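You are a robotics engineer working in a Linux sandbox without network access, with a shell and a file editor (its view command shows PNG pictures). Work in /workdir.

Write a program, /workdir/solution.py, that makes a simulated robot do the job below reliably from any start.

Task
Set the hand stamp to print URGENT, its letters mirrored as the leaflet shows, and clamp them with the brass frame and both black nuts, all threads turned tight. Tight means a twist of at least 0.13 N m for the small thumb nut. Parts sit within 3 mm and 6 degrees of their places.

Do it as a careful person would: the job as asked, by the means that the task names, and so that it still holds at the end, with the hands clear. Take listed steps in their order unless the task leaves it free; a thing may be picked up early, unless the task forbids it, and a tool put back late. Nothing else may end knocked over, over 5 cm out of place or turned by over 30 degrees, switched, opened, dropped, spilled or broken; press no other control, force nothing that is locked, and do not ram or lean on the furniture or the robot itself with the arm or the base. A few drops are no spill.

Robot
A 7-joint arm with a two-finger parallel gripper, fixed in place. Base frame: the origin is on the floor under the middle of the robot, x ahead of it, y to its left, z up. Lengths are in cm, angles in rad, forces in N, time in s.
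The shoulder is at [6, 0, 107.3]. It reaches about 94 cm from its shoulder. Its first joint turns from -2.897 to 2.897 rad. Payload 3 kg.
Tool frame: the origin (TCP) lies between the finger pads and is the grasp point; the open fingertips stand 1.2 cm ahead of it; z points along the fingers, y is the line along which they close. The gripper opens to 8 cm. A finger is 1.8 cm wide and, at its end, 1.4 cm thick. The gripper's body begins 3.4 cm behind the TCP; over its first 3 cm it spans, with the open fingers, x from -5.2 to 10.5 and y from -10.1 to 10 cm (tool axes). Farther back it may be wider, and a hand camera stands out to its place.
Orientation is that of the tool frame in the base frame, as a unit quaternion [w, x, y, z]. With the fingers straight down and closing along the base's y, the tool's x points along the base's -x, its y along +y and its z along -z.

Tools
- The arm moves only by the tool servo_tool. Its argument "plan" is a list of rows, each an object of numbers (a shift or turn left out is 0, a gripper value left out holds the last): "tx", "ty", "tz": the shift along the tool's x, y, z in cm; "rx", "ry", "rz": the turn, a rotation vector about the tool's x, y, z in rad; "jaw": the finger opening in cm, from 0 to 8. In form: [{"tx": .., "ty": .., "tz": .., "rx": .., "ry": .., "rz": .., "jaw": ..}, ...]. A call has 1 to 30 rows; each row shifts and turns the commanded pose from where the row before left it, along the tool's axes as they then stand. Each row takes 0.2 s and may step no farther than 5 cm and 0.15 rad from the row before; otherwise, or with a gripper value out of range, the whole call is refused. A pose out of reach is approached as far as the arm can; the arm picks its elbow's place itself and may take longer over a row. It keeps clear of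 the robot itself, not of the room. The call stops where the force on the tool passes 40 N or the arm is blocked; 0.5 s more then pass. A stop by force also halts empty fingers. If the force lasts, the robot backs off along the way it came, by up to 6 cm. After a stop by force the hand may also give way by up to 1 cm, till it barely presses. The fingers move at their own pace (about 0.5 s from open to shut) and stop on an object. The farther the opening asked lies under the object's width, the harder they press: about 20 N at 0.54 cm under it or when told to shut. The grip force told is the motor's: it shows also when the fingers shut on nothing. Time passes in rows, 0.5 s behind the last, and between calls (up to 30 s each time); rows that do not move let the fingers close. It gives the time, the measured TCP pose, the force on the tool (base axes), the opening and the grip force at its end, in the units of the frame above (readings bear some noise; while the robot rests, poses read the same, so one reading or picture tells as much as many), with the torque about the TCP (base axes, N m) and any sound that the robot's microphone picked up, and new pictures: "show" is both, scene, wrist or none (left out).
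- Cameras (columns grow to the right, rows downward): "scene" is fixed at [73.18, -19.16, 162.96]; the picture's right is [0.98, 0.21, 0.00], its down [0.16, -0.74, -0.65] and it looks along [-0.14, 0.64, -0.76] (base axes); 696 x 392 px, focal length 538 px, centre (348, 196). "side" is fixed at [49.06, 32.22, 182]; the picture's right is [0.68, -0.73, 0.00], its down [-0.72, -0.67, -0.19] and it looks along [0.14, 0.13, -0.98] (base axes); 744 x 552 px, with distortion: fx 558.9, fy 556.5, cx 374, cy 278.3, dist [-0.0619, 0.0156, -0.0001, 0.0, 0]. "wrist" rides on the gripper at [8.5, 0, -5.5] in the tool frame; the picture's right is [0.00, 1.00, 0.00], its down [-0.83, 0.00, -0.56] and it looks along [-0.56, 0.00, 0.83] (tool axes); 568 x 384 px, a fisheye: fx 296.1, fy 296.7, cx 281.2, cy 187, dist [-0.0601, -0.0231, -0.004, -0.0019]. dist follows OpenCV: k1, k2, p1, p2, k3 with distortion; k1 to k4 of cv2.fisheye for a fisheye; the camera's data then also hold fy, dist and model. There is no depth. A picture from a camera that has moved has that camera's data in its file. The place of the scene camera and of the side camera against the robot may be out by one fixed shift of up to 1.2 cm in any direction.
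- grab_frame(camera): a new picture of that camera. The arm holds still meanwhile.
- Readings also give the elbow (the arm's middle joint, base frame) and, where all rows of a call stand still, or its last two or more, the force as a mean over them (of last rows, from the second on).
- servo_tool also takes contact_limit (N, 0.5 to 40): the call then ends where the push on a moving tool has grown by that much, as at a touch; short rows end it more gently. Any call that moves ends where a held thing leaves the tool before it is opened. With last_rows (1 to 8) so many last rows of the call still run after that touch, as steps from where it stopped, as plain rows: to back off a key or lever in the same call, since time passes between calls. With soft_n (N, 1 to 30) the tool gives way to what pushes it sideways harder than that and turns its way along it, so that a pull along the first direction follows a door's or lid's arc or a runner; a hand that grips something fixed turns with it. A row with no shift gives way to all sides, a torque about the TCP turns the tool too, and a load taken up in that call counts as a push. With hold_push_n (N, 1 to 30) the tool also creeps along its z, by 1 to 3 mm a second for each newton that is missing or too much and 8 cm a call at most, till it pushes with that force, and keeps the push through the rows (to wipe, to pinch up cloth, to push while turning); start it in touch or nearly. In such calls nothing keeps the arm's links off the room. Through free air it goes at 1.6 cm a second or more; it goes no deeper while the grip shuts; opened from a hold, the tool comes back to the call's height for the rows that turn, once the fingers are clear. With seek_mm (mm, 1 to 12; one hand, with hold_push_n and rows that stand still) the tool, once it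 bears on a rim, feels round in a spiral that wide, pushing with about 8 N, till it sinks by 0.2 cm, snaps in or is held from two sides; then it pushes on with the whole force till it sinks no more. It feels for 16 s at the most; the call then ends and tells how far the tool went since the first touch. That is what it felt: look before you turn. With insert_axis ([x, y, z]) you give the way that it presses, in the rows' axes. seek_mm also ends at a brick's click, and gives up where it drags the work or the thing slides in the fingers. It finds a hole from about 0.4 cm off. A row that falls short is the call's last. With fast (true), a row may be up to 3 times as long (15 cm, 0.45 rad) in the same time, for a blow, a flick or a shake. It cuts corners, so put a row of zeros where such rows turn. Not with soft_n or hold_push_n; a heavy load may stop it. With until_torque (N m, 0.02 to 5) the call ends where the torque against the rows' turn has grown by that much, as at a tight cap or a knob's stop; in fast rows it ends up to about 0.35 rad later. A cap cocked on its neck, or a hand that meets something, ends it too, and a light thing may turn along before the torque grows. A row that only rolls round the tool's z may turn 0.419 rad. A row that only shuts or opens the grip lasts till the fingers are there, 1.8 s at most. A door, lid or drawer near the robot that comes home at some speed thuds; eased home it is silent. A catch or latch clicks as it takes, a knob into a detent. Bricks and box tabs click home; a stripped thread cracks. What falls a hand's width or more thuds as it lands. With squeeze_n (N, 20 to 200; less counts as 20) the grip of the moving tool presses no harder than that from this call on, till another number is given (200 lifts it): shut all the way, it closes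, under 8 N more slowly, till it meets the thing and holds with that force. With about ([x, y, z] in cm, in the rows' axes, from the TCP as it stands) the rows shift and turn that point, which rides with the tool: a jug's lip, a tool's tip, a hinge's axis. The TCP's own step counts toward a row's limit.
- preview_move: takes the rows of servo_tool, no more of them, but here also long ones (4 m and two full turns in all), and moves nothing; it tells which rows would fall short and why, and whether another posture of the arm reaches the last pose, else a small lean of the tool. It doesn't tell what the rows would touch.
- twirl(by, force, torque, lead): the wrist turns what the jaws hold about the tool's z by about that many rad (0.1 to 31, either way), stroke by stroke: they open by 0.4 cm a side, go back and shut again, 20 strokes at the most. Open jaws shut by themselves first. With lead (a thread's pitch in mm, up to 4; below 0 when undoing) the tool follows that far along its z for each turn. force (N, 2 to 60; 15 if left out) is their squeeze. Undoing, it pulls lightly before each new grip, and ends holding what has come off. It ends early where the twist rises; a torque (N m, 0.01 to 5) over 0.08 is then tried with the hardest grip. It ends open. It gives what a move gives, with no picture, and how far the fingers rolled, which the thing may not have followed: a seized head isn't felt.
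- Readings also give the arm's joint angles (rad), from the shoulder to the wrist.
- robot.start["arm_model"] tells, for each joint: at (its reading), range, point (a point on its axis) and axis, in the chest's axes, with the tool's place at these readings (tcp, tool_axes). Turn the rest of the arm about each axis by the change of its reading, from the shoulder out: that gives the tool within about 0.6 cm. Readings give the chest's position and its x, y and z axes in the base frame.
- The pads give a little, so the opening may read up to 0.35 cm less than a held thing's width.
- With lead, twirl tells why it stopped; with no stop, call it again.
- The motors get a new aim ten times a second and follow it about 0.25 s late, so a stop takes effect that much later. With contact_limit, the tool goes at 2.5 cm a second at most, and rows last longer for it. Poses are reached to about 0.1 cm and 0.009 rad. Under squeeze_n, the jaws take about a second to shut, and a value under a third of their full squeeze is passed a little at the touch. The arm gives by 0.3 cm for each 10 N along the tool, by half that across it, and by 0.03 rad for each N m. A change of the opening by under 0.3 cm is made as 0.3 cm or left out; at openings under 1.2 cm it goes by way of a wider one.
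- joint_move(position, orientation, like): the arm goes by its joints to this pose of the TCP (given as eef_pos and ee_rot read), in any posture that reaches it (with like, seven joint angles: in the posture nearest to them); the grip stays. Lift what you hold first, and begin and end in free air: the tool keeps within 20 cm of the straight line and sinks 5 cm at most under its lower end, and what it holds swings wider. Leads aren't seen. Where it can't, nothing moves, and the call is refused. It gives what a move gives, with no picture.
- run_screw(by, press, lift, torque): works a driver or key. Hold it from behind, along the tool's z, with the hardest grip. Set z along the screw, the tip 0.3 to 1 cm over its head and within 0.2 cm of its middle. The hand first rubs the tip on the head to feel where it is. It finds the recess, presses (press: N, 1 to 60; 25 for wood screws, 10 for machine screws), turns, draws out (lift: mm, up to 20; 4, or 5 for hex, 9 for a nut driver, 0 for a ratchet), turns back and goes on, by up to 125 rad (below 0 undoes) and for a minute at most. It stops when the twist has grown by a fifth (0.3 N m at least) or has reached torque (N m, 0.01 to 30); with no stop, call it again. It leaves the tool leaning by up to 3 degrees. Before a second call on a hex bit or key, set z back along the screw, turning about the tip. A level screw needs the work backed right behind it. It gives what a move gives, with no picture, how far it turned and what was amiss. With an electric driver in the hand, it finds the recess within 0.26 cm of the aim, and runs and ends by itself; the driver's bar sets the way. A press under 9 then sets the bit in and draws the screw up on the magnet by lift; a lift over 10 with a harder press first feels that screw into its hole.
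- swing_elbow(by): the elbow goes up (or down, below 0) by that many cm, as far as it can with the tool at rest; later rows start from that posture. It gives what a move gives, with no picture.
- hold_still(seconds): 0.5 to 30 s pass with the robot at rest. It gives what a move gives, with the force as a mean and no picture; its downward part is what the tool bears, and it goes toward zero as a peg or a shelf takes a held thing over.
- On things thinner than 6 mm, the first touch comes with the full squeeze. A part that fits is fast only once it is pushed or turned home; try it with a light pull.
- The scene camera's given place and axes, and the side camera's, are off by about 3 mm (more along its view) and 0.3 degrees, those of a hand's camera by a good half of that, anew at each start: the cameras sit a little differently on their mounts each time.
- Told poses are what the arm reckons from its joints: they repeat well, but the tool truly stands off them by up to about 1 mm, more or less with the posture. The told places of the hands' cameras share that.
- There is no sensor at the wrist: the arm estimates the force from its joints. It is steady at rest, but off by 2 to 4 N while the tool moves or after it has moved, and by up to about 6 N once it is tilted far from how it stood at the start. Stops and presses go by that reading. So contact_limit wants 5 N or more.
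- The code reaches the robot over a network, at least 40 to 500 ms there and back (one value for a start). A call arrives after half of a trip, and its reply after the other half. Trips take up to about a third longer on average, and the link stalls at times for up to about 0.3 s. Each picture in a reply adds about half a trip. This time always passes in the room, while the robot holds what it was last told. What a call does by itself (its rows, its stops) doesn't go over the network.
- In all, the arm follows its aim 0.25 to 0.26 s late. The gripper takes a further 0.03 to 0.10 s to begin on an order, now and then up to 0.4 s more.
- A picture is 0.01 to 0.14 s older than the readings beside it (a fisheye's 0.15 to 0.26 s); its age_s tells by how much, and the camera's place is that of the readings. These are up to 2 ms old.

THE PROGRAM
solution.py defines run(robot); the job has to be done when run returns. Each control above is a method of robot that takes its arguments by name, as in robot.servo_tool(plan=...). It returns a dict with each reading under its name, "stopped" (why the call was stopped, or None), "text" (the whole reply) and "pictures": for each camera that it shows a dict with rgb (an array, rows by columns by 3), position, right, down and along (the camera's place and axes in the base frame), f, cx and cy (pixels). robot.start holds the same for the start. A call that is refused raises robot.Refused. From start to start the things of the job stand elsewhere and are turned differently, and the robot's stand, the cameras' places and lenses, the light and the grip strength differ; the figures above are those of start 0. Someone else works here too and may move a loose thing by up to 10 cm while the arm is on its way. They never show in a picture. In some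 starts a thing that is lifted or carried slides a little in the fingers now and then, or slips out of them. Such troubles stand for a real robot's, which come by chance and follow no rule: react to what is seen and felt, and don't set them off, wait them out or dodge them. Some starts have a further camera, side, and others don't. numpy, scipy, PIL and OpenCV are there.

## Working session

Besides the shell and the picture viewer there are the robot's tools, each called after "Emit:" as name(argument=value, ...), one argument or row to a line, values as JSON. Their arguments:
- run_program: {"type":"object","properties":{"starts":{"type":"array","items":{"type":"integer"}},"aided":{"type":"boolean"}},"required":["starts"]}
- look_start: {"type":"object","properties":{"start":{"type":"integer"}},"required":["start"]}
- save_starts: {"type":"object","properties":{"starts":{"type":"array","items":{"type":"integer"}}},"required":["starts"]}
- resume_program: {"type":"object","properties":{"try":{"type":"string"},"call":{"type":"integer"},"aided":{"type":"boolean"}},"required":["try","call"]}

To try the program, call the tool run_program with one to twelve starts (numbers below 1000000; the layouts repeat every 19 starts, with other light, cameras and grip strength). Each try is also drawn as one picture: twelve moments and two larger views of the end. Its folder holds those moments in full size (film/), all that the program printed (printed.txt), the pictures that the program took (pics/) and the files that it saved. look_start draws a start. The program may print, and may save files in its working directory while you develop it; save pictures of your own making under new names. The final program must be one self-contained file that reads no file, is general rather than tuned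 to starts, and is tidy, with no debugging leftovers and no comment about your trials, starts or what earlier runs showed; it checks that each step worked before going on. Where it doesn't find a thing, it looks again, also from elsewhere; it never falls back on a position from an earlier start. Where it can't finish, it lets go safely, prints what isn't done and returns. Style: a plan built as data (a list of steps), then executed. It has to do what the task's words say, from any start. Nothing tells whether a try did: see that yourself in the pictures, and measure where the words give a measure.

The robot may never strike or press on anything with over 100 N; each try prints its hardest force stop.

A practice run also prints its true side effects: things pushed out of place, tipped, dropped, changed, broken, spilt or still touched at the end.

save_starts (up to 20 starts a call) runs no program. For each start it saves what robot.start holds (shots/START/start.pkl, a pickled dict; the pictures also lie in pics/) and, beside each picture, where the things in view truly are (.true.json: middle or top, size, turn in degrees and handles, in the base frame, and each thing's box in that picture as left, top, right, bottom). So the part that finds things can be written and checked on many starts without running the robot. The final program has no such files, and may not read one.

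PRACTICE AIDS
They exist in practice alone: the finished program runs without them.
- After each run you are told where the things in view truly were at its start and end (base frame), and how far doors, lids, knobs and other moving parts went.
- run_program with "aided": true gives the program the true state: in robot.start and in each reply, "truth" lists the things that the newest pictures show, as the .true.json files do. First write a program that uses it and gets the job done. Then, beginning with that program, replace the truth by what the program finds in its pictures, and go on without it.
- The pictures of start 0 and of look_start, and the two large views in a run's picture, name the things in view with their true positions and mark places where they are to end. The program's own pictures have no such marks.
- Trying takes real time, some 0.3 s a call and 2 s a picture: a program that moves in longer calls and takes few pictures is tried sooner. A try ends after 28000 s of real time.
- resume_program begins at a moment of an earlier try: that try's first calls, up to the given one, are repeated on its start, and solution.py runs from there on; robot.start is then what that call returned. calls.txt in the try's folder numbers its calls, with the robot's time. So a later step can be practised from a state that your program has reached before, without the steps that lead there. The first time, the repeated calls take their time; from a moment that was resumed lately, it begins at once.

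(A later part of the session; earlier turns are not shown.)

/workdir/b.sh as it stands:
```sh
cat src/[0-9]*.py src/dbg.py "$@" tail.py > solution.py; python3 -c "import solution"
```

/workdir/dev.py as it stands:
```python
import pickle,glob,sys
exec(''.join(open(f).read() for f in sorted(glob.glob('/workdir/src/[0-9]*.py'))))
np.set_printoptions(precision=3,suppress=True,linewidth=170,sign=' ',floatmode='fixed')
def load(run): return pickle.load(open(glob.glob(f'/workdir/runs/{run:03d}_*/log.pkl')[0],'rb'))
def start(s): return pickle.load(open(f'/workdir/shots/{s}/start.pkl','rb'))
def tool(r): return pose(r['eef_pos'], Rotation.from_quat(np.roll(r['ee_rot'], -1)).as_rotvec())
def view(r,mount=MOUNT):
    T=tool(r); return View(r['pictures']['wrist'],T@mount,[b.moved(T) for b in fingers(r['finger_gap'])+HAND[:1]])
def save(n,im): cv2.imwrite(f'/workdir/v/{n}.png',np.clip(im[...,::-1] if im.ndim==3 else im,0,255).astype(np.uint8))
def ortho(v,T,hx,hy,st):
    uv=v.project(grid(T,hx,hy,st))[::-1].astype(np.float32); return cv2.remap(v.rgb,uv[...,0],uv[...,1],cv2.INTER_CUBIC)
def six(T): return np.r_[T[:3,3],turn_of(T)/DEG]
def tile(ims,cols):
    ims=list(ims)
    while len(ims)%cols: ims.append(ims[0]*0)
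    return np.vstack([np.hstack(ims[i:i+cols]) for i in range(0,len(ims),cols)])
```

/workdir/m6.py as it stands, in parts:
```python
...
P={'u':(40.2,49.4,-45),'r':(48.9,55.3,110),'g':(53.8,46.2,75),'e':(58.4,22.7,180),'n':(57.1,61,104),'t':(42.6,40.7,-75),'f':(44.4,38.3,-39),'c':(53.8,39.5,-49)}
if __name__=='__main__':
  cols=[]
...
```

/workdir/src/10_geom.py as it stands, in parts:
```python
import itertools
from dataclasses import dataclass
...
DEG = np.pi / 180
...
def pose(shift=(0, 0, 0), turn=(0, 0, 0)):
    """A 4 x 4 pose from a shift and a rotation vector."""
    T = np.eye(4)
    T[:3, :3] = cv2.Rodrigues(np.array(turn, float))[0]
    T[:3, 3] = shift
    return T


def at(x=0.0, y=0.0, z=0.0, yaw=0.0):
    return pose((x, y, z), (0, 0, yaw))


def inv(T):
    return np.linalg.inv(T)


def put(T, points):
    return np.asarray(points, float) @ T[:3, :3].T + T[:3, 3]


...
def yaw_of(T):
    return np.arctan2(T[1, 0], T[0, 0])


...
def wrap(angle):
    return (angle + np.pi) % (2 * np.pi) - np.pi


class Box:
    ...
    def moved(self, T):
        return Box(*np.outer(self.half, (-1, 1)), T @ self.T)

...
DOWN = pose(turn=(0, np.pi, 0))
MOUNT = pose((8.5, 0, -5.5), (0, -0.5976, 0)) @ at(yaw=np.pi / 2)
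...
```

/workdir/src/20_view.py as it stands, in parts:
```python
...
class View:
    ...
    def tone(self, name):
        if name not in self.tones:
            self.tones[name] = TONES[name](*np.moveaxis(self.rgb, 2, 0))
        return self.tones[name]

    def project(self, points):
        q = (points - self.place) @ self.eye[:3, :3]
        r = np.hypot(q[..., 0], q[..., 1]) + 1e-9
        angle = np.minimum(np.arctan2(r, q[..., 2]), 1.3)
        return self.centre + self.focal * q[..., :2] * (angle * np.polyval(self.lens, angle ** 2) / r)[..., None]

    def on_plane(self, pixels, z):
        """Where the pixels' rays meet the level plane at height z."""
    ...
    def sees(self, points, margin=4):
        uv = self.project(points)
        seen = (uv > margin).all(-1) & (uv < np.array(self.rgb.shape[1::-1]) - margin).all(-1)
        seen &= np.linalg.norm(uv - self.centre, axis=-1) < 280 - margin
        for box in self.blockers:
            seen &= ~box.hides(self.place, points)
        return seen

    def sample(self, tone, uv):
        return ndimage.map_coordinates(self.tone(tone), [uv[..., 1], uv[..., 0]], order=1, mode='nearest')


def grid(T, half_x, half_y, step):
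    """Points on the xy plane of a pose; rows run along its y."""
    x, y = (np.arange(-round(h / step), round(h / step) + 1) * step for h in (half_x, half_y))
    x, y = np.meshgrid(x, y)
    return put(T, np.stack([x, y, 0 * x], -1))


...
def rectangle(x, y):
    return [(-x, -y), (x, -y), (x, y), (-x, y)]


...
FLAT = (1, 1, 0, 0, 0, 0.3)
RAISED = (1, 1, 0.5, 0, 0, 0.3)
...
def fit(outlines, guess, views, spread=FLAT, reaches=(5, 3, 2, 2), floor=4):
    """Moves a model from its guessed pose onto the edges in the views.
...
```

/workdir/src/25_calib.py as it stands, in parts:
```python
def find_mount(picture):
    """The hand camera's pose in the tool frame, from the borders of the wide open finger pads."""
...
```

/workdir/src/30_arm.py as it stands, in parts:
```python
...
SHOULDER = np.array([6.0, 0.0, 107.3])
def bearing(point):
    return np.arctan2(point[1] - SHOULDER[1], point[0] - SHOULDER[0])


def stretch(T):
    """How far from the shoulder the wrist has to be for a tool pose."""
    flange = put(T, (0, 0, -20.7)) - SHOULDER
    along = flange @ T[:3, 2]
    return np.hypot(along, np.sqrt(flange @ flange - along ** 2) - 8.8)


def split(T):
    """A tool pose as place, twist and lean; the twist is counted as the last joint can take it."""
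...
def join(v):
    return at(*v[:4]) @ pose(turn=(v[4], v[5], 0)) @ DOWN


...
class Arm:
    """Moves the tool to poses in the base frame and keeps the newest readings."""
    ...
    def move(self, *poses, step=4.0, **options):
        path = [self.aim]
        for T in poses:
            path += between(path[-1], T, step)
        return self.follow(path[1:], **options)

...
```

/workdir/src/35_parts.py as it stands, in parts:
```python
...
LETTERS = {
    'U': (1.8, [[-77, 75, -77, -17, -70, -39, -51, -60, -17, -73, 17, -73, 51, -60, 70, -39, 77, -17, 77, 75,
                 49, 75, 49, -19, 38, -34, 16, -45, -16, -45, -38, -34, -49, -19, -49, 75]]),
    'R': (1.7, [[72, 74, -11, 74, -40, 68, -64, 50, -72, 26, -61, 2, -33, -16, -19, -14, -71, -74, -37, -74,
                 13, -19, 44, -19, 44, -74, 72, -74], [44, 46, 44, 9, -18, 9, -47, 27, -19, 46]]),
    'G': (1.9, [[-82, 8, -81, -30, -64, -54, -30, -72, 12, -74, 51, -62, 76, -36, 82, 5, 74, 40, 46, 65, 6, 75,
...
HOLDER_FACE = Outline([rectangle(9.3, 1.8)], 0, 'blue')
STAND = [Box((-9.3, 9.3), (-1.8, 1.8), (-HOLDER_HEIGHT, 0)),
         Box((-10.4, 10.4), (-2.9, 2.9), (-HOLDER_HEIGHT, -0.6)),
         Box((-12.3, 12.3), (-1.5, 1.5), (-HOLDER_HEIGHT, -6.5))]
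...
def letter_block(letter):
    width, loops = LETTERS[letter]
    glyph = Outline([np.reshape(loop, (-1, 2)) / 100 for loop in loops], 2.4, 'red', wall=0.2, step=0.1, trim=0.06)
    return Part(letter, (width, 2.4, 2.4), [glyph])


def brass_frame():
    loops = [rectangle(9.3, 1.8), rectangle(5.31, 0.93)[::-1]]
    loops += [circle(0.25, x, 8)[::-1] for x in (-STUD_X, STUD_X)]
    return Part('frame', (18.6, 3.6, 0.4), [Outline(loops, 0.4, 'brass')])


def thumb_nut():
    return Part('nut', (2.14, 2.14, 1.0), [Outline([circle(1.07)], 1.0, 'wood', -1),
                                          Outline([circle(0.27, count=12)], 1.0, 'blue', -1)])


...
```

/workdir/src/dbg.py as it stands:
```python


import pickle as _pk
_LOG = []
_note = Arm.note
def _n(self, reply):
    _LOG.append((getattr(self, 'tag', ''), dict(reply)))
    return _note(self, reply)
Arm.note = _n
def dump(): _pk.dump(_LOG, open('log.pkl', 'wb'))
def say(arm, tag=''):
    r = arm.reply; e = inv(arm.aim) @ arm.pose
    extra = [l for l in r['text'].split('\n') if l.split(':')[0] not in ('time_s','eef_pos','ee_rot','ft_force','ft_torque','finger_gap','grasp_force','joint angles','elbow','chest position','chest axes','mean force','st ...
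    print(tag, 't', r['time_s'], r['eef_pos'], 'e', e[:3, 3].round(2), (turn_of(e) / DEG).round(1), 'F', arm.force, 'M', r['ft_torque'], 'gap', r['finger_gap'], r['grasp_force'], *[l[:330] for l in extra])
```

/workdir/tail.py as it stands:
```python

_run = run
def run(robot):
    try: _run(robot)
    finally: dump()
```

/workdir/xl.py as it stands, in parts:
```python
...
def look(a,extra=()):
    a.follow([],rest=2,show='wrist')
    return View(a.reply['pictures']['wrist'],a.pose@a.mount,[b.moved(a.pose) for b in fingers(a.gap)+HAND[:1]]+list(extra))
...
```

Emit:
resume_program(
  try="016_start18",
  call=197,
  aided=true,
)

```text
start 18: the program ran to its end; ended at 868 s after 170 calls; force stops 0; side effects: none; picture: runs/017_start18/film.png
truly, at the start (base frame, cm): letter u block middle [44.3, 43.5, 75.2], turned 71.0 degrees; letter r block middle [57.2, 28.0, 75.2], turned 54.0 degrees; letter g block middle [31.7, 28.2, 75.2], turned -161.0 degrees; letter e block middle [51.5, 11.2, 75.2], turned 27.0 degrees; letter n block middle [31.6, 42.8, 75.2], turned -130.0 degrees; letter t block middle [63.1, 24.6, 75.2], turned -31.0 degrees; brass frame middle [57.4, 20.0, 75.6], turned -45.0 degrees; small thumb nut middle [50.7, 17.2, 74.5], turned -165.0 degrees; small thumb nut middle [38.3, 27.0, 74.5], turned 21.0 degrees; letter f block middle [33.8, 34.8, 75.2], turned -39.0 degrees; letter c block middle [43.2, 36.0, 75.2], turned -49.0 degrees; stamp holder middle [58.7, 39.6, 79.5], turned -45.0 degrees; frame rest middle [57.4, 20.0, 74.7], turned -45.0 degrees
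truly, at the end (base frame, cm): letter u block middle [61.8, 36.6, 82.6], turned -45.0 degrees; letter r block middle [60.5, 37.8, 82.6], turned -45.0 degrees; letter g block middle [59.2, 39.1, 82.6], turned -45.0 degrees; letter e block middle [58.0, 40.3, 82.6], turned -45.0 degrees; letter n block middle [56.8, 41.5, 82.6], turned -45.0 degrees; letter t block middle [55.5, 42.8, 82.6], turned -45.0 degrees; brass frame middle [58.7, 39.5, 82.4], turned -45.0 degrees; small thumb nut middle [64.4, 34.0, 83.1], turned 54.0 degrees; small thumb nut middle [53.1, 45.2, 83.1], turned -8.0 degrees; stamp holder middle [58.7, 39.6, 79.5], turned -45.0 degrees; stamp leaflet middle [71.8, 52.7, 87.3], turned -58.0 degrees; letter c block middle [43.2, 36.0, 75.2], turned -49.0 degrees; frame rest middle [57.4, 20.0, 74.7], turned -45.0 degrees; letter f block middle [33.8, 34.8, 75.2], turned -39.0 degrees; sender label middle [81.7, 16.9, 80.5], turned 45.0 degrees; green seal middle [85.3, 12.5, 80.6], turned -45.0 degrees
held t 330.8 [50.89, 17.22, 77.69] e [-0.02  0.04  0.04] [ 0.1  0.1 -0.2] F [-1.4  1.1  1.9] M [0.08, -0.4, -0.22] gap 2.03 42.6
[  50.69   17.24   74.     -0.     -0.   -105.  ]
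in hand [ 0.04 -0.01 -0.22  0.    0.    0.  ] 0.58 [([64.4, 34.0, 85.4], 87.0)]
down t 347.1 [64.15, 33.78, 84.77] e [ 0.09  0.   -0.15] [0.3 0.1 0. ] F [-2.02  1.57  5.04] M [-0.15, 0.17, 0.06] gap 2.03 43.0
[ 0.04 -0.   -0.33 -0.25  0.15  0.19]
[([64.3, 34.0, 83.6], 87.0)]
0 34 True 0.03 0.09 -36.0 [1.  1.1 2.5] [([64.3, 33.9, 83.5], 87.0)]
1 35 True -0.08 0.24 -36.0 [2.  2.  0.7] [([64.3, 33.9, 83.4], 88.0)]
2 34 True 0.06 0.25 -36.0 [0.7 1.8 0.5] [([64.3, 33.9, 83.3], 89.0)]
3 35 True -0.07 0.15 -36.0 [-1.2  0.4 -0.2] [([64.3, 33.9, 83.3], 90.0)]
4 35 False -0.19 0.06 -27.0 [-0.3 -1.7  0.9] [([64.3, 33.9, 83.2], 168.0)]
5 35 True -0.11 0.01 -36.0 [0.2 2.7 0.3] [([64.3, 33.9, 83.1], 162.0)]
6 32 False -0.05 -0.02 -6.0 [0.4 0.4 2.2] [([64.3, 34.0, 83.1], 59.0)]
7 30 False 0.0 0.02 -2.0 [ 1.5 -2.3  3.4] [([64.3, 34.0, 83.1], 55.0)]
8 32 False 0.14 0.3 -6.0 [ 0.5 -3.1  2.5] [([64.3, 33.9, 83.1], 54.0)]
held t 672.6 [38.23, 27.09, 77.44] e [-0.01  0.05  0.01] [-0.  -0.2  0. ] F [-1.5 -0.6  0.7] M [0.18, -0.08, -0.24] gap 2.06 43.3
[ 38.21  27.04  74.     0.     0.   -45.  ]
in hand [ 0.06  0.03  0.02 -0.   -0.    0.  ] 0.58 [([64.3, 33.9, 83.1], 54.0), ([53.1, 45.2, 85.4], 22.0)]
down t 686.8 [52.99, 45.26, 84.49] e [ 0.02  0.01 -0.12] [0.1 0.1 0.3] F [-0.53  0.57  4.62] M [-0.16, 0.01, 0.1] gap 2.06 43.0
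[-0.04  0.04 -0.33  0.11  0.12 -0.3 ]
[([64.3, 33.9, 83.1], 54.0), ([53.0, 45.3, 83.6], 22.0)]
0 20 True -0.05 0.02 -36.0 [ 0.5 -1.   0. ] [([53.0, 45.2, 83.5], 28.0)]
1 19 True -0.06 -0.1 -36.0 [-1.2  0.3  0.9] [([53.0, 45.2, 83.4], 32.0)]
2 21 True -0.15 -0.06 -36.0 [-2.2  0.9  0.2] [([53.1, 45.2, 83.3], 33.0)]
3 20 True -0.11 -0.15 -36.0 [-0.7 -0.5  0.5] [([53.1, 45.2, 83.3], 35.0)]
4 20 True -0.06 -0.11 -36.0 [-0.6 -1.3  1. ] [([53.0, 45.2, 83.2], 40.0)]
5 20 True 0.0 -0.06 -36.0 [-1.7  0.2  2. ] [([53.0, 45.2, 83.1], 43.0)]
6 17 False -0.15 -0.12 -1.0 [-1.1 -1.1  1.9] [([53.1, 45.2, 83.1], -6.0)]
7 17 False 0.04 -0.14 -4.0 [-0.5 -0.2  0.1] [([53.1, 45.3, 83.1], -7.0)]
8 18 False -0.11 -0.31 -4.0 [-0.7 -3.3  1.4] [([53.1, 45.2, 83.1], -8.0)]
```

```bash
cd /workdir && cat > t.py <<'E'
from dev import *
Hs={0:(75.5,50.2),1:(58.5,47.1),2:(33.5,59.5),3:(66,40.1),4:(65.3,53.3),5:(61.6,43.7),6:(58.3,53.3),7:(54.8,49.8),8:(62.3,50.2),9:(65.8,46.7),10:(79.7,47),11:(62.5,35.9),12:(58.9,46.8),13:(72.5,39.8),14:(69.3,43.1),15:(61.8,42.6),16:(54.7,50.3),17:(75.5,50),18:(58.7,39.6)}
if __name__=='__main__':
  for s in range(19):
    st=start(s); c=st['pictures']['scene']; p=np.array(c['position']); d=np.array(c['along']); q=p+d*(74-p[2])/d[2]
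    H=at(*Hs[s],74,0 if s==2 else -45*DEG); print(s,st['eef_pos'],q[:2].round(),put(inv(H),q)[:2].round(),round(np.hypot(q[0]-6,q[1])),round(bearing(q)/DEG))
E
python3 t.py; cp t.py hs.py
```

```text
0 [43.2, 7.65, 103.45] [ 57.000  55.000] [-16.000  -9.000] 75 47
1 [54.51, 5.03, 110.12] [ 71.000  21.000] [28.000 -9.000] 69 18
2 [15.74, 36.66, 114.06] [ 18.000  52.000] [-15.000  -7.000] 54 77
3 [46.6, -13.51, 103.46] [ 64.000  23.000] [ 11.000 -14.000] 62 22
4 [35.66, 27.26, 109.19] [ 40.000  58.000] [-21.000 -15.000] 67 60
5 [48.89, -4.05, 106.67] [ 63.000  29.000] [11.000 -9.000] 64 27
6 [30.31, 37.88, 112.17] [ 37.000  60.000] [-20.000 -10.000] 68 63
7 [11.71, 51.72, 107.38] [ 36.000  58.000] [-19.000  -7.000] 65 63
8 [34.79, 21.22, 110.98] [ 38.000  55.000] [-21.000 -14.000] 63 60
9 [44.7, 14.91, 103.79] [ 75.000  28.000] [19.000 -7.000] 74 22
10 [37.81, 12.69, 108.12] [ 66.000  55.000] [-16.000  -4.000] 81 43
11 [37.34, 8.08, 107.35] [ 64.000  14.000] [ 17.000 -15.000] 60 13
12 [5.02, 39.98, 107.09] [ 65.000  34.000] [14.000 -5.000] 68 30
13 [17.34, 47.71, 103.54] [ 53.000  46.000] [-18.000  -9.000] 66 44
14 [45.19, 20.66, 109.01] [ 84.000  31.000] [ 19.000   2.000] 84 22
15 [41.25, 16.59, 112.15] [ 71.000  25.000] [19.000 -6.000] 70 21
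16 [53.05, 5.59, 106.21] [ 65.000  39.000] [15.000 -1.000] 71 34
17 [44.08, -9.7, 106.3] [ 78.000  18.000] [ 25.000 -21.000] 74 14
18 [35.13, 22.59, 113.19] [ 55.000  26.000] [  7.000 -12.000] 56 28
```

```bash
cd /workdir && cat > x11.py <<'E'
def run(robot):
    a=Arm(robot); a.mount=find_mount(robot.start['pictures']['wrist'])
    c=robot.start['pictures']['scene']; p=np.array(c['position']); d=np.array(c['along']); b=bearing(p+d*(74-p[2])/d[2])
    a.tag='over'; a.move(at(6,0,104,b)@at(62)@DOWN); look(a)
    h=[t for t in a.reply['truth']+robot.start['truth'] if t['name']=='stamp holder']
    if not h: print('no holder'); return
    H=at(*h[0]['centre'][:2],74,h[0]['yaw']*DEG); a.tag='lat'
    for x,y,yaw,lean in ((0,-4,90,0),(-14,-10,90,20),(-14,-22,90,20),(14,-22,90,20),(14,-10,90,0)):
        T=at(yaw=yaw_of(H)+yaw*DEG)@pose(turn=(0,lean*DEG,0))@DOWN
        eye=T@MOUNT; back=np.array([*(-eye[:2,2]*.5/ -eye[2,2]),1])*(21 if x else 27)
        T[:3,3]=put(H,(x,y,0))+back-eye[:3,3]
        while stretch(T)>70: T[:2,3]-=(T[:2,3]-SHOULDER[:2])*.02
        a.move(T); look(a)
E
sh b.sh xl.py x11.py
```

```text
(no output)
```

Emit:
run_program(
  starts=[19,20,21,26,29,32,36],
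  aided=true,
)

```text
start 19: the program ran to its end; ended at 16 s after 12 calls; force stops 0; side effects: none; picture: runs/018_start19/film.png
truly, at the start (base frame, cm): letter u block middle [65.1, 45.1, 75.2], turned 155.0 degrees; letter r block middle [45.9, 49.6, 75.2], turned 140.0 degrees; letter g block middle [55.5, 48.9, 75.2], turned 40.0 degrees; letter e block middle [63.8, 28.1, 75.2], turned 162.0 degrees; letter n block middle [59.7, 36.6, 75.2], turned 71.0 degrees; letter t block middle [67.2, 35.5, 75.2], turned -169.0 degrees; brass frame middle [79.7, 33.0, 75.6], turned -50.0 degrees; small thumb nut middle [72.3, 43.6, 74.5], turned 110.0 degrees; small thumb nut middle [68.0, 26.3, 74.5], turned 72.0 degrees; letter f block middle [51.5, 45.4, 75.2], turned -39.0 degrees
truly, at the end (base frame, cm): letter u block middle [65.1, 45.1, 75.2], turned 155.0 degrees; letter r block middle [45.9, 49.6, 75.2], turned 140.0 degrees; letter g block middle [55.5, 48.9, 75.2], turned 40.0 degrees; letter e block middle [63.8, 28.1, 75.2], turned 162.0 degrees; letter n block middle [59.7, 36.6, 75.2], turned 71.0 degrees; letter t block middle [67.2, 35.5, 75.2], turned -169.0 degrees; brass frame middle [79.7, 33.0, 75.6], turned -50.0 degrees; small thumb nut middle [72.3, 43.6, 74.5], turned 110.0 degrees; small thumb nut middle [68.0, 26.3, 74.5], turned 72.0 degrees; frame rest middle [79.7, 33.0, 74.7], turned -50.0 degrees; stamp holder middle [76.4, 50.2, 79.5], turned -45.0 degrees; sender label middle [99.3, 27.5, 80.5], turned 45.0 degrees; letter c block middle [60.9, 46.6, 75.2], turned -49.0 degrees; postcard middle [90.5, 11.3, 75.4], turned -45.0 degrees; green seal middle [103.0, 23.1, 80.6], turned -45.0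 degrees; sticker feeder middle [105.3, 25.4, 77.2], turned -45.0 degrees

start 20: the program ran to its end; ended at 19 s after 12 calls; force stops 0; side effects: none; picture: runs/018_start20/film.png
truly, at the start (base frame, cm): letter u block middle [32.4, 51.9, 75.2], turned 103.0 degrees; letter r block middle [54.9, 23.4, 75.2], turned 63.0 degrees; letter g block middle [69.1, 30.1, 75.2], turned -14.0 degrees; letter e block middle [50.2, 28.5, 75.2], turned -24.0 degrees; letter n block middle [48.4, 24.4, 75.2], turned -145.0 degrees; letter t block middle [31.0, 44.8, 75.2], turned -143.0 degrees; brass frame middle [59.6, 29.5, 75.6], turned -34.0 degrees; small thumb nut middle [46.7, 36.7, 74.5], turned -86.0 degrees; small thumb nut middle [41.9, 27.6, 74.5], turned 112.0 degrees; letter f block middle [33.8, 41.9, 75.2], turned -39.0 degrees; red tape gun middle [26.5, 66.7, 76.9], turned 55.0 degrees; letter c block middle [43.2, 43.1, 75.2], turned -49.0 degrees
truly, at the end (base frame, cm): letter u block middle [32.4, 51.9, 75.2], turned 103.0 degrees; letter r block middle [54.9, 23.4, 75.2], turned 63.0 degrees; letter g block middle [69.1, 30.1, 75.2], turned -14.0 degrees; letter e block middle [50.2, 28.5, 75.2], turned -24.0 degrees; letter n block middle [48.4, 24.4, 75.2], turned -145.0 degrees; letter t block middle [31.0, 44.8, 75.2], turned -143.0 degrees; brass frame middle [59.6, 29.5, 75.6], turned -34.0 degrees; small thumb nut middle [46.7, 36.7, 74.5], turned -86.0 degrees; small thumb nut middle [41.9, 27.6, 74.5], turned 112.0 degrees; frame rest middle [59.6, 29.5, 74.7], turned -34.0 degrees; stamp holder middle [58.7, 46.7, 79.5], turned -45.0 degrees; sender label middle [81.7, 24.0, 80.5], turned 45.0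 degrees; green seal middle [85.3, 19.6, 80.6], turned -45.0 degrees; letter c block middle [43.2, 43.1, 75.2], turned -49.0 degrees; stamp leaflet middle [70.4, 57.4, 87.3], turned -39.0 degrees; postcard middle [72.8, 7.8, 75.4], turned -45.0 degrees

start 21: the program ran to its end; ended at 17 s after 12 calls; force stops 0; side effects: none; picture: runs/018_start21/film.png
truly, at the start (base frame, cm): letter u block middle [9.8, 49.6, 75.2], turned -52.0 degrees; letter r block middle [23.7, 36.6, 75.2], turned -73.0 degrees; letter g block middle [36.5, 50.0, 75.2], turned 35.0 degrees; letter e block middle [20.7, 46.1, 75.2], turned -178.0 degrees; letter n block middle [18.5, 61.9, 75.2], turned -126.0 degrees; letter t block middle [35.8, 34.1, 75.2], turned -145.0 degrees; brass frame middle [38.6, 41.3, 75.6], turned 7.0 degrees; small thumb nut middle [25.4, 52.5, 74.5], turned 33.0 degrees; small thumb nut middle [51.9, 55.9, 74.5], turned 137.0 degrees; frame rest middle [38.6, 41.3, 74.7], turned 7.0 degrees; letter c block middle [25.1, 46.0, 75.2], turned -4.0 degrees; letter f block middle [19.3, 38.5, 75.2], turned 6.0 degrees; stamp holder middle [33.5, 59.5, 79.5], turned 0.0 degrees; postcard middle [71.0, 42.0, 75.4], turned 0.0 degrees
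truly, at the end (base frame, cm): letter u block middle [9.8, 49.6, 75.2], turned -52.0 degrees; letter r block middle [23.7, 36.6, 75.2], turned -73.0 degrees; letter g block middle [36.5, 50.0, 75.2], turned 35.0 degrees; letter e block middle [20.7, 46.1, 75.2], turned -178.0 degrees; letter n block middle [18.5, 61.9, 75.2], turned -126.0 degrees; letter t block middle [35.8, 34.1, 75.2], turned -145.0 degrees; brass frame middle [38.6, 41.3, 75.6], turned 7.0 degrees; small thumb nut middle [25.4, 52.5, 74.5], turned 33.0 degrees; small thumb nut middle [51.9, 55.9, 74.5], turned 137.0 degrees; stamp holder middle [33.5, 59.5, 79.5], turned 0.0 degrees; frame rest middle [38.6, 41.3, 74.7], turned 7.0 degrees; sender label middle [65.8, 59.7, 80.5], turned 90.0 degrees; green seal middle [71.5, 59.1, 80.6], turned 0.0 degrees; letter c block middle [25.1, 46.0, 75.2], turned -4.0 degrees; postcard middle [71.0, 42.0, 75.4], turned 0.0 degrees; sticker feeder middle [71.5, 62.4, 77.2], turned 0.0 degrees

start 26: the program ran to its end; ended at 19 s after 12 calls; force stops 0; side effects: none; picture: runs/018_start26/film.png
truly, at the start (base frame, cm): letter u block middle [38.3, 65.0, 75.2], turned 174.0 degrees; letter r block middle [43.3, 28.4, 75.2], turned 103.0 degrees; letter g block middle [34.4, 43.2, 75.2], turned -109.0 degrees; letter e block middle [50.6, 18.9, 75.2], turned -112.0 degrees; letter n block middle [48.4, 47.7, 75.2], turned -81.0 degrees; letter t block middle [34.7, 33.1, 75.2], turned 111.0 degrees; brass frame middle [54.4, 35.4, 75.6], turned -23.0 degrees; small thumb nut middle [26.9, 55.7, 74.5], turned 163.0 degrees; small thumb nut middle [53.9, 24.2, 74.5], turned 8.0 degrees; letter f block middle [30.3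, 45.4, 75.2], turned -39.0 degrees; red tape gun middle [23.0, 70.2, 76.9], turned 55.0 degrees; white carton right bottom flap middle [0.0, 79.2, 74.4], turned to -0.0 degrees (shut 90.0, open 0.0)
truly, at the end (base frame, cm): letter u block middle [38.3, 65.0, 75.2], turned 174.0 degrees; letter r block middle [43.3, 28.4, 75.2], turned 103.0 degrees; letter g block middle [34.4, 43.2, 75.2], turned -109.0 degrees; letter e block middle [50.6, 18.9, 75.2], turned -112.0 degrees; letter n block middle [48.4, 47.7, 75.2], turned -81.0 degrees; letter t block middle [34.7, 33.1, 75.2], turned 111.0 degrees; brass frame middle [54.4, 35.4, 75.6], turned -23.0 degrees; small thumb nut middle [26.9, 55.7, 74.5], turned 163.0 degrees; small thumb nut middle [53.9, 24.2, 74.5], turned 8.0 degrees; frame rest middle [54.4, 35.4, 74.7], turned -23.0 degrees; stamp holder middle [55.2, 50.2, 79.5], turned -45.0 degrees; sender label middle [78.1, 27.5, 80.5], turned 45.0 degrees; green seal middle [81.8, 23.1, 80.6], turned -45.0 degrees; letter c block middle [39.7, 46.6, 75.2], turned -49.0 degrees; postcard middle [69.3, 11.3, 75.4], turned -45.0 degrees; sticker feeder middle [84.1, 25.4, 77.2], turned -45.0 degrees
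truly, parts that move: white carton right bottom flap turns from 90 (shut) to 0 (open) degrees: -0 at the start, -0 to -0 on the way, -0 at the end

start 29: the program ran to its end; ended at 20 s after 12 calls; force stops 0; side effects: none; picture: runs/018_start29/film.png
truly, at the start (base frame, cm): letter u block middle [64.3, 51.6, 75.2], turned 1.0 degrees; letter r block middle [66.3, 30.4, 75.2], turned 49.0 degrees; letter g block middle [71.3, 41.7, 75.2], turned -172.0 degrees; letter e block middle [59.0, 39.8, 75.2], turned -99.0 degrees; letter n block middle [62.5, 35.6, 75.2], turned 172.0 degrees; letter t block middle [55.6, 34.5, 75.2], turned 115.0 degrees; brass frame middle [78.6, 25.0, 75.6], turned -72.0 degrees; small thumb nut middle [68.1, 36.6, 74.5], turned 134.0 degrees; small thumb nut middle [69.7, 17.6, 74.5], turned 29.0 degrees
truly, at the end (base frame, cm): letter u block middle [64.3, 51.6, 75.2], turned 1.0 degrees; letter r block middle [66.3, 30.4, 75.2], turned 49.0 degrees; letter g block middle [71.3, 41.7, 75.2], turned -172.0 degrees; letter e block middle [59.0, 39.8, 75.2], turned -99.0 degrees; letter n block middle [62.5, 35.6, 75.2], turned 172.0 degrees; letter t block middle [55.6, 34.5, 75.2], turned 115.0 degrees; brass frame middle [78.6, 25.0, 75.6], turned -72.0 degrees; small thumb nut middle [68.1, 36.6, 74.5], turned 134.0 degrees; small thumb nut middle [69.7, 17.6, 74.5], turned 29.0 degrees; frame rest middle [78.6, 25.0, 74.7], turned -72.0 degrees; stamp holder middle [79.9, 46.7, 79.5], turned -45.0 degrees; letter c block middle [64.4, 43.1, 75.2], turned -49.0 degrees; sender label middle [102.9, 24.0, 80.5], turned 45.0 degrees; postcard middle [94.0, 7.8, 75.4], turned -45.0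 degrees; green seal middle [106.5, 19.6, 80.6], turned -45.0 degrees; letter f block middle [55.0, 41.9, 75.2], turned -39.0 degrees

start 32: the program ran to its end; ended at 21 s after 12 calls; force stops 0; side effects: none; picture: runs/018_start32/film.png
truly, at the start (base frame, cm): letter u block middle [58.5, 42.0, 75.2], turned 32.0 degrees; letter r block middle [82.2, 25.0, 75.2], turned 113.0 degrees; letter g block middle [64.8, 33.2, 75.2], turned 82.0 degrees; letter e block middle [53.3, 46.6, 75.2], turned 83.0 degrees; letter n block middle [48.0, 29.0, 75.2], turned -25.0 degrees; letter t block middle [60.1, 49.0, 75.2], turned -2.0 degrees; brass frame middle [73.2, 21.6, 75.6], turned -45.0 degrees; small thumb nut middle [57.3, 21.2, 74.5], turned 52.0 degrees; small thumb nut middle [72.1, 11.3, 74.5], turned -80.0 degrees; letter f block middle [47.9, 34.8, 75.2], turned -39.0 degrees; letter c block middle [57.3, 36.0, 75.2], turned -49.0 degrees; stamp holder middle [72.8, 39.6, 79.5], turned -45.0 degrees
truly, at the end (base frame, cm): letter u block middle [58.5, 42.0, 75.2], turned 32.0 degrees; letter r block middle [82.2, 25.0, 75.2], turned 113.0 degrees; letter g block middle [64.8, 33.2, 75.2], turned 82.0 degrees; letter e block middle [53.3, 46.6, 75.2], turned 83.0 degrees; letter n block middle [48.0, 29.0, 75.2], turned -25.0 degrees; letter t block middle [60.1, 49.0, 75.2], turned -2.0 degrees; brass frame middle [73.2, 21.6, 75.6], turned -45.0 degrees; small thumb nut middle [57.3, 21.2, 74.5], turned 52.0 degrees; small thumb nut middle [72.1, 11.3, 74.5], turned -80.0 degrees; frame rest middle [73.2, 21.6, 74.7], turned -45.0 degrees; stamp holder middle [72.8, 39.6, 79.5], turned -45.0 degrees; sender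 label middle [95.8, 16.9, 80.5], turned 45.0 degrees; stamp leaflet middle [85.5, 48.7, 87.3], turned -47.0 degrees; green seal middle [99.5, 12.5, 80.6], turned -45.0 degrees; letter c block middle [57.3, 36.0, 75.2], turned -49.0 degrees; postcard middle [87.0, 0.7, 75.4], turned -45.0 degrees
truly, parts that move: white carton right wall turns from 90 (shut) to 0 (open) degrees: 2 at the start, 2 to 2 on the way, 2 at the end; white carton right bottom flap turns from 90 (shut) to 0 (open) degrees: -0 at the start, -0 to -0 on the way, -0 at the end

start 36: the program ran to its end; ended at 18 s after 12 calls; force stops 0; side effects: none; picture: runs/018_start36/film.png
truly, at the start (base frame, cm): letter u block middle [53.2, 57.1, 75.2], turned -2.0 degrees; letter r block middle [57.1, 54.3, 75.2], turned -46.0 degrees; letter g block middle [59.9, 34.5, 75.2], turned 89.0 degrees; letter e block middle [75.6, 36.6, 75.2], turned 51.0 degrees; letter n block middle [67.3, 25.3, 75.2], turned -36.0 degrees; letter t block middle [53.9, 38.4, 75.2], turned -32.0 degrees; brass frame middle [73.0, 28.5, 75.6], turned -41.0 degrees; small thumb nut middle [66.4, 45.4, 74.5], turned 90.0 degrees; small thumb nut middle [72.1, 19.9, 74.5], turned -157.0 degrees
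truly, at the end (base frame, cm): letter u block middle [53.2, 57.1, 75.2], turned -2.0 degrees; letter r block middle [57.1, 54.3, 75.2], turned -46.0 degrees; letter g block middle [59.9, 34.5, 75.2], turned 89.0 degrees; letter e block middle [75.6, 36.6, 75.2], turned 51.0 degrees; letter n block middle [67.3, 25.3, 75.2], turned -36.0 degrees; letter t block middle [53.9, 38.4, 75.2], turned -32.0 degrees; brass frame middle [73.0, 28.5, 75.6], turned -41.0 degrees; small thumb nut middle [66.4, 45.4, 74.5], turned 90.0 degrees; small thumb nut middle [72.1, 19.9, 74.5], turned -157.0 degrees; frame rest middle [73.0, 28.5, 74.7], turned -41.0 degrees; stamp holder middle [76.4, 50.2, 79.5], turned -45.0 degrees; sender label middle [99.3, 27.5, 80.5], turned 45.0 degrees; letter c block middle [60.9, 46.6, 75.2], turned -49.0 degrees; green seal middle [103.0, 23.1, 80.6], turned -45.0 degrees; postcard middle [90.5, 11.3, 75.4], turned -45.0 degrees; stamp leaflet middle [88.7, 59.9, 87.3], turned -50.0 degrees
```

```bash
cd /workdir; ls runs
```

```text
002_start18
003_start18
004_start18
005_start14
006_start18
007_start18
008_start18
009_start18
010_start18
011_start18
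012_start18
013_start18
014_start18
015_start18
016_start18
017_start18
018_start19
018_start20
018_start21
018_start26
018_start29
018_start32
018_start36
```

```bash
cd /workdir && cat >> dev.py <<'E'
def logs(run): return {int(p.split('start')[1].split('/')[0]):pickle.load(open(p,'rb')) for p in sorted(glob.glob(f'/workdir/runs/{run:03d}_*/log.pkl'))}
def truth(L):
    o={}
    for t,r in L:
        for th in r.get('truth',[]):
            if 'yaw' in th and 'centre' in th: o[th['name']+(str(round(th['centre'][0]))if 'nut' in th['name'] else '')]=at(*th['centre'],th['yaw']*DEG)
    return o
E
cat > t.py <<'E'
from dev import *
ims=[]
for s,L in logs(18).items():
    M=find_mount(L[0][1]['pictures']['wrist']); P=[r for t,r in L[1:] if 'wrist' in r['pictures']]
    if s in (20,26,29): ims+=[P[0]['pictures']['wrist']['rgb'],P[1]['pictures']['wrist']['rgb'],P[2]['pictures']['wrist']['rgb']]
save('a',tile(ims,3))
E
python3 t.py
```

```text
(no output)
```

View /workdir/v/a.png

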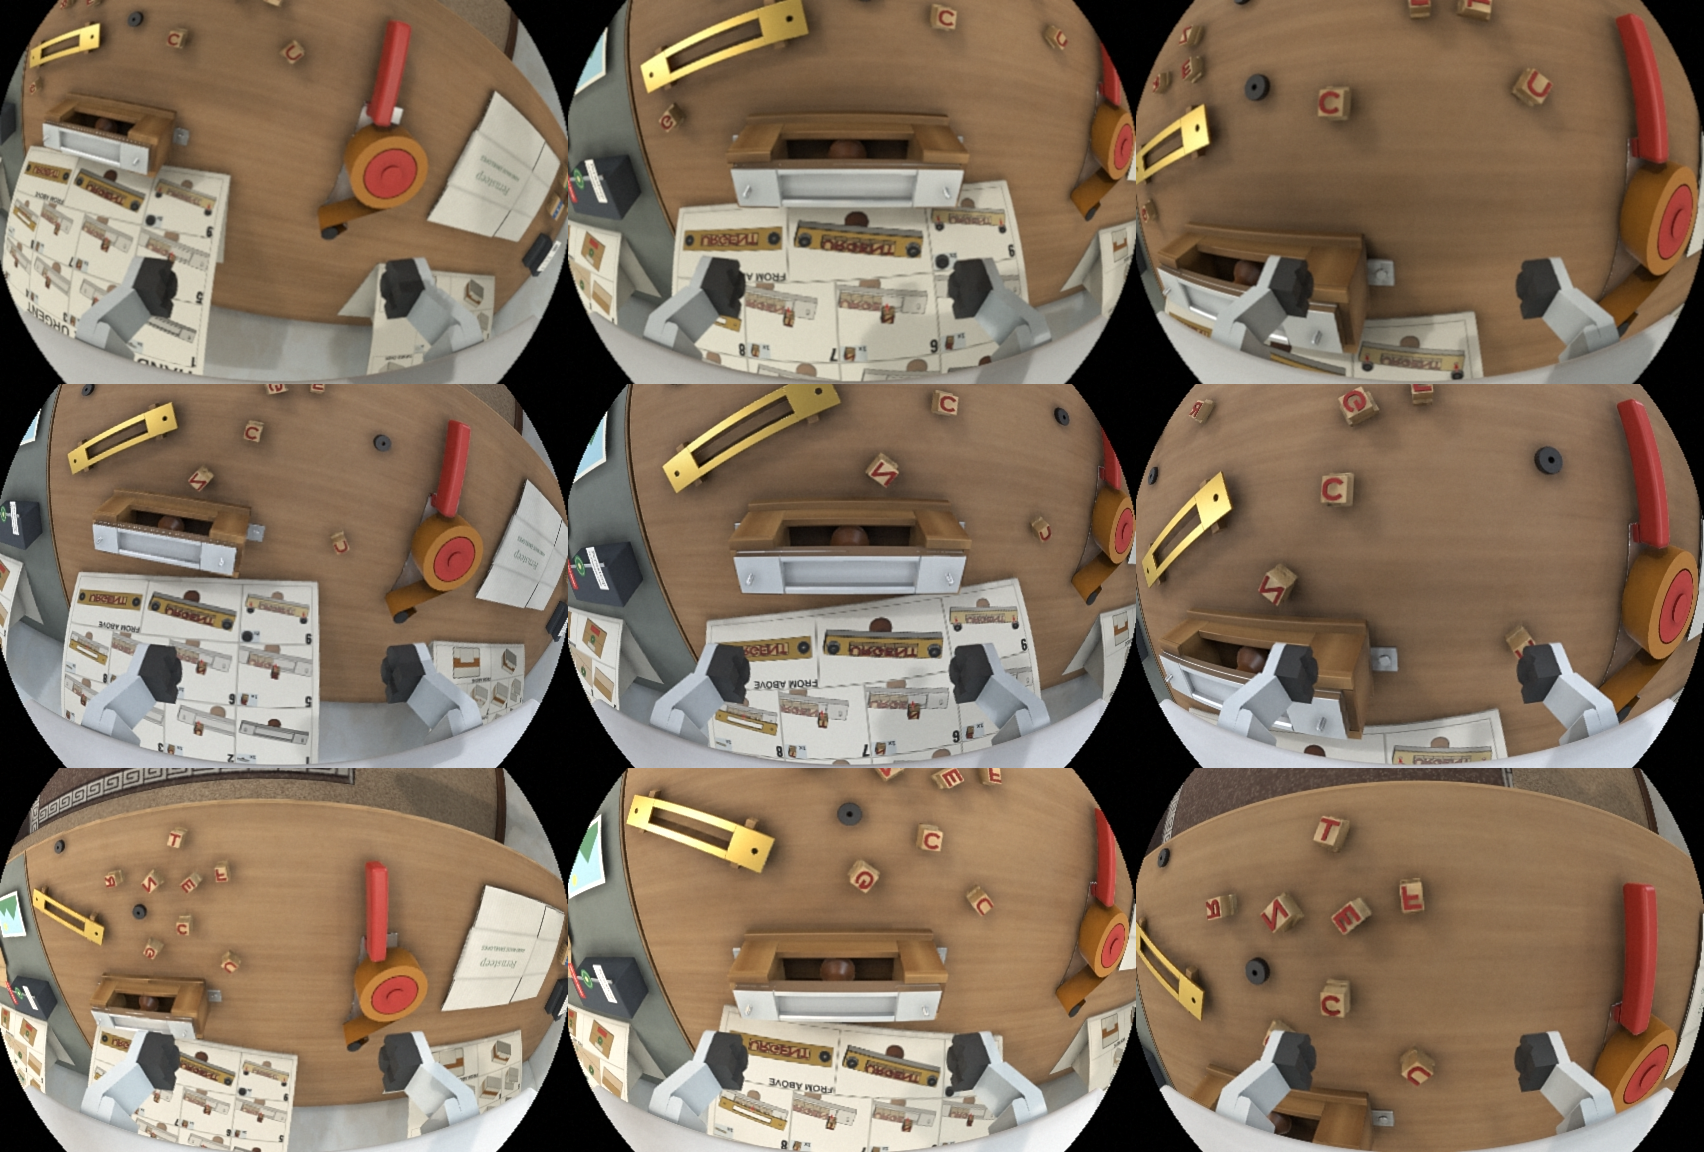

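```bash
cd /workdir && cat > src/40_find.py <<'E'


# ---------------------------------------------------------------- finding things

def patches(mask, least):
    """The pixels (x, y) of each connected patch of a mask."""
    labels, _ = ndimage.label(mask, np.ones((3, 3)))
    for k, (rows, cols) in enumerate(ndimage.find_objects(labels), 1):
        y, x = np.nonzero(labels[rows, cols] == k)
        if len(x) >= least:
            yield np.c_[x + cols.start, y + rows.start]


def spots(view, mask, z, radii, reach):
    """The middles of the mask's patches that have one of these radii on the level plane at z."""
    for pixels in patches(mask, 12):
        middle, radius = cv2.minEnclosingCircle(np.float32(view.on_plane(pixels, z)[:, :2]))
        point = np.array([*middle, z])
        ray = view.place - point
        near = np.linalg.norm(ray) < min(reach, 2 * ray[2])
        if near and radii[0] < radius < radii[1] and view.sees(grid(pose(point), 0.8, 0.8, 0.8)).all():
            yield point


def find_bars(view, tone, sign, z, span, window, count):
    """Likely poses of an 18.6 x 3.6 face at height z, with a window in it or none."""
    step = 0.3
    points = grid(at(*view.on_plane(view.centre - (0, 60), z)), span, span, step)
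    image, seen = sign * view.sample(tone, view.project(points)), view.sees(points)
    image[~seen] = np.median(image[seen])
    yaws, scores = np.arange(0, 180, 4) * DEG, []
    for yaw in yaws:
        x, y, _ = np.abs(np.moveaxis(grid(at(yaw=-yaw), 11, 11, step), 2, 0))
        face = (x < 9.3) & (y < 1.8) & ~(window & (x < 5.3) & (y < 0.9))
        round_it = (x < 10.5) & (y < 2.8) & ~face
        scores.append(cv2.filter2D(image, -1, face / face.sum() - round_it / round_it.sum()))
    best, which = np.max(scores, 0), np.argmax(scores, 0)
    for _ in range(count):
        cell = np.unravel_index(np.argmax(best), best.shape)
        yield at(*points[cell], yaws[which[cell]])
        best[np.linalg.norm(points - points[cell], axis=-1) < 6] = -np.inf


def find_holder(view, z):
    """The holder's pose, or None."""
    fits = [fit([HOLDER_FACE], T, [view], RAISED, (8, 5, 3, 2)) for T in find_bars(view, 'wood', -1, z, 50, False, 4)]
    T, share = max(fits, key=lambda f: f[1])
    if share < 0.5:
        return None
    return T if T[:3, 1] @ (T[:3, 3] - SHOULDER) > 0 else T @ at(yaw=np.pi)


def find_frame(view, table):
    """The brass frame's pose, or None."""
    outlines = brass_frame().outlines
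    for T in find_bars(view, 'brass', 1, table + 1.5, 30, True, 2):
        T, share = fit(outlines, T @ at(z=-0.4), [view], (1, 1, 1, 0.03, 0.05, 0.1), (10, 6, 3, 2))
        ends = put(T, [(x, y, 0.4) for x, y in rectangle(9.3, 1.8)])
        if share > 0.5 and view.sees(ends).sum() >= 3 and -0.6 < T[2, 3] - table < 3:
            return T
    return None


def find_nuts(view, table):
    """The poses of the nuts that lie flat on the table."""
    wood = view.tone('wood')
    for point in spots(view, wood < np.median(wood) - 28, table + 1, (0.8, 1.7), 34):
        T, share = fit(thumb_nut().outlines, at(*point[:2], table), [view], (1, 1, 0, 0, 0, 0))
        if share > 0.4:
            yield T


def normalised(rows):
    rows = rows - rows.mean(-1, keepdims=True)
    return rows / (np.linalg.norm(rows, axis=-1, keepdims=True) + 1e-9)


@functools.cache
def stencils():
    """Each letter at each turn, as small pictures."""
    names, pictures = [], []
    for letter in LETTERS:
        mask = cv2.GaussianBlur(np.float32(letter_block(letter).outlines[0].mask), (0, 0), 10)
        for yaw in np.arange(0, 360, 6) * DEG:
            x, y, _ = np.int32(np.moveaxis(grid(at(yaw=-yaw), 1.2, 1.2, 0.1), 2, 0) * 100 + 200)
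            names.append((letter, yaw))
            pictures.append(mask[y, x].ravel())
    return names, normalised(np.array(pictures))


def read_letter(view, face):
    """How well, which letter and with which pose of its block a face near this pose is matched."""
    names, pictures = stencils()
    image = view.sample('red', view.project(grid(face, 1.6, 1.6, 0.1)))
    windows = np.lib.stride_tricks.sliding_window_view(image, (25, 25))
    scores = normalised(windows.reshape(9, 9, -1)) @ pictures.T
    row, col, k = np.unravel_index(np.argmax(scores), scores.shape)
    letter, yaw = names[k]
    return scores.max(), letter, face @ at((col - 4) * 0.1, (row - 4) * 0.1, -2.35, yaw)


def find_letters(view, table):
    """The letters and poses of the blocks that stand upright on the table."""
    red = view.tone('red')
    for point in spots(view, red > np.median(red) + 25, table + 2.35, (0.6, 1.5), 28):
        score, letter, T = read_letter(view, pose(point))
        if score > 0.8:
            T, share = fit(letter_block(letter).outlines, T, [view], FLAT, (3, 2, 2))
            if share > 0.6:
                yield letter, T
E
sed -i 's/^import itertools/import functools\nimport itertools/' src/10_geom.py
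cat > t.py <<'E'
from dev import *
import time
for s,L in logs(18).items():
    M=find_mount(L[0][1]['pictures']['wrist']); P=[r for t,r in L[1:] if 'wrist' in r['pictures']]; TR=truth(L); H=TR['stamp holder']@at(z=2.7)
    V=[view(r,M) for r in P]; t0=time.time()
    for v in V[:2]:
        T=find_holder(v,82.2); print(s,'holder',None if T is None else (six(inv(H)@T)[[0,1,2,5]].round(2),round(fit([HOLDER_FACE],T,[v],RAISED)[1],2)),end=' ')
    print(round(time.time()-t0,1)); t0=time.time()
    for v in V[1:]:
        v.blockers+=[b.moved(H) for b in STAND]; o=[]
        red=v.tone('red'); allc=[read_letter(v,pose(p))[:2] for p in spots(v, red > np.median(red) + 25, 76.35, (0.6, 1.5), 28) if put(inv(H),p)[1]<5]
        for c,T in find_letters(v,74):
            if put(inv(H),T[:3,3])[1]>5: o.append('leaf'+c); continue
            e=six(inv(TR[f'letter {c.lower()} block'])@T); bad=np.hypot(*e[:2])>.25 or abs(wrap(e[5]*DEG*(2 if c=='N' else 1)))>.1
            o.append(c+(str(e[[0,1,5]]) if bad else ''))
        n=[round(min(np.hypot(*(T-N)[:2,3]) for k,N in TR.items() if 'nut' in k),2) for T in find_nuts(v,74) if put(inv(H),T[:3,3])[1]<5]
        F=find_frame(v,74); 
        if F is not None: F=six(inv(TR['brass frame']@at(z=-.2))@F@(at(yaw=np.pi) if F[:3,0]@TR['brass frame'][:3,0]<0 else np.eye(4))).round(1).tolist()
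        print('   ',''.join(o),' '.join(f'{c}{sc:.2f}' for sc,c in allc if sc<.88),n,F)
    print(round(time.time()-t0,1))
E
python3 t.py 2>&1 | sed 's/np.float64//g'
```

```text
19 holder (array([ 0.020, -0.110,  0.120,  0.060]), (1.0)) 19 holder (array([ 0.050,  0.050,  0.020,  0.210]), (0.99)) 0.6
    TGCU  [(0.05)] [-0.0, 0.0, 0.1, 0.7, -0.3, -0.4]
    RFNTGCU  [(0.12), (0.08)] None
    ERNFTGC[ 0.063  0.067 -6.850]  [(0.07)] None
    ENT  [(0.04)] None
    NTU  [(0.1)] [0.1, -0.0, 0.0, 1.3, 0.1, -0.2]
2.2
20 holder (array([-0.030, -0.290,  0.130, -0.300]), (0.95)) 20 holder (array([ 0.120, -0.060, -0.060,  0.040]), (0.99)) 0.6
    C U0.45 [] [0.1, -0.0, -0.0, 0.0, 0.1, -0.4]
    UC[ 0.007 -0.053 -5.860]  [(0.13)] None
    FTC  [(0.03), (0.04)] None
    NRE  [(0.13), (0.17)] None
    G  [(0.11)] [0.0, 0.0, -0.0, 1.4, -0.1, -0.6]
2.7
21 holder (array([-0.000,  0.090, -0.050, -0.080]), (1.0)) 21 holder (array([ 0.030,  0.090, -0.070,  0.140]), (1.0)) 0.6
    CEG  [(0.05), (0.12)] None
    ECUGN  [(0.1)] [-0.2, 0.2, 0.1, -0.6, 0.1, -0.2]
    TRFCE  [(0.06)] [-0.2, 0.1, 0.1, -0.0, 0.6, -0.0]
    T E0.74 [(0.1)] [0.0, 0.1, -0.1, 1.4, 0.2, 0.0]
    G E0.78 [(0.1), (0.04)] [0.0, 0.1, -0.1, 0.4, 0.4, -0.1]
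2.1
26 holder (array([-0.060,  0.010, -0.100, -0.090]), (1.0)) 26 holder (array([-0.020, -0.010, -0.070, -0.000]), (0.99)) 0.6
    CN  [] [-0.0, -0.0, -0.0, -0.1, 0.0, 0.5]
    CN  [(0.07)] [-0.2, 0.1, 0.0, -0.2, 0.6, 0.3]
    TFGC[-0.003 -0.037 -6.002]  [(0.08)] None
    ETR  [(0.06)] [0.0, -0.0, -0.0, 0.9, 0.3, 0.5]
    N  [] [0.0, -0.0, 0.0, 0.9, 0.0, 0.4]
2.7
29 holder (array([-0.030, -0.190,  0.340,  0.260]), (0.89)) 29 holder (array([ 0.070,  0.120,  0.090,  0.130]), (0.98)) 0.6
    CG  [(0.23)] [-0.1, 0.2, 0.2, 0.8, 1.0, 0.2]
    TFRNECU  [(0.17)] None
    TFRNECU  [(0.2), (0.19)] None
    RN  [(0.08), (0.1)] [-0.0, 0.0, 0.2, 1.4, -0.2, -0.1]
    RNG  [(0.13)] [-0.0, 0.1, 0.1, 1.8, 0.5, 0.1]
2.4
32 holder (array([-0.020, -0.330,  0.100, -0.280]), (0.88)) 32 holder (array([ 0.130, -0.140, -0.060, -0.140]), (0.97)) 0.6
    CGU  [] [0.1, -0.1, -0.2, -0.1, -0.5, 0.0]
    CGEUT  [] None
    NFC[ 0.165 -0.062 -6.082]EU  [(0.07)] None
      [(0.16), (0.09)] [0.1, -0.1, -0.2, 1.3, -0.2, -0.4]
    GR  [] [0.1, -0.2, -0.0, 0.8, 0.2, -0.1]
2.6
36 holder (array([ 0.010, -0.450,  0.070,  0.010]), (0.83)) 36 holder (array([-0.020,  0.000, -0.160, -0.060]), (0.91)) 0.6
    CE  [(0.18)] [-0.1, -0.1, 0.2, 0.4, 1.1, 0.4]
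    TGFCUR  [(0.17)] None
    TGFCR  [] None
    NGE  [(0.05)] [-0.0, -0.1, -0.0, 0.7, -0.1, 0.1]
    E  [(0.14)] [-0.0, -0.1, 0.1, 0.3, 0.1, 0.2]
3.5
```

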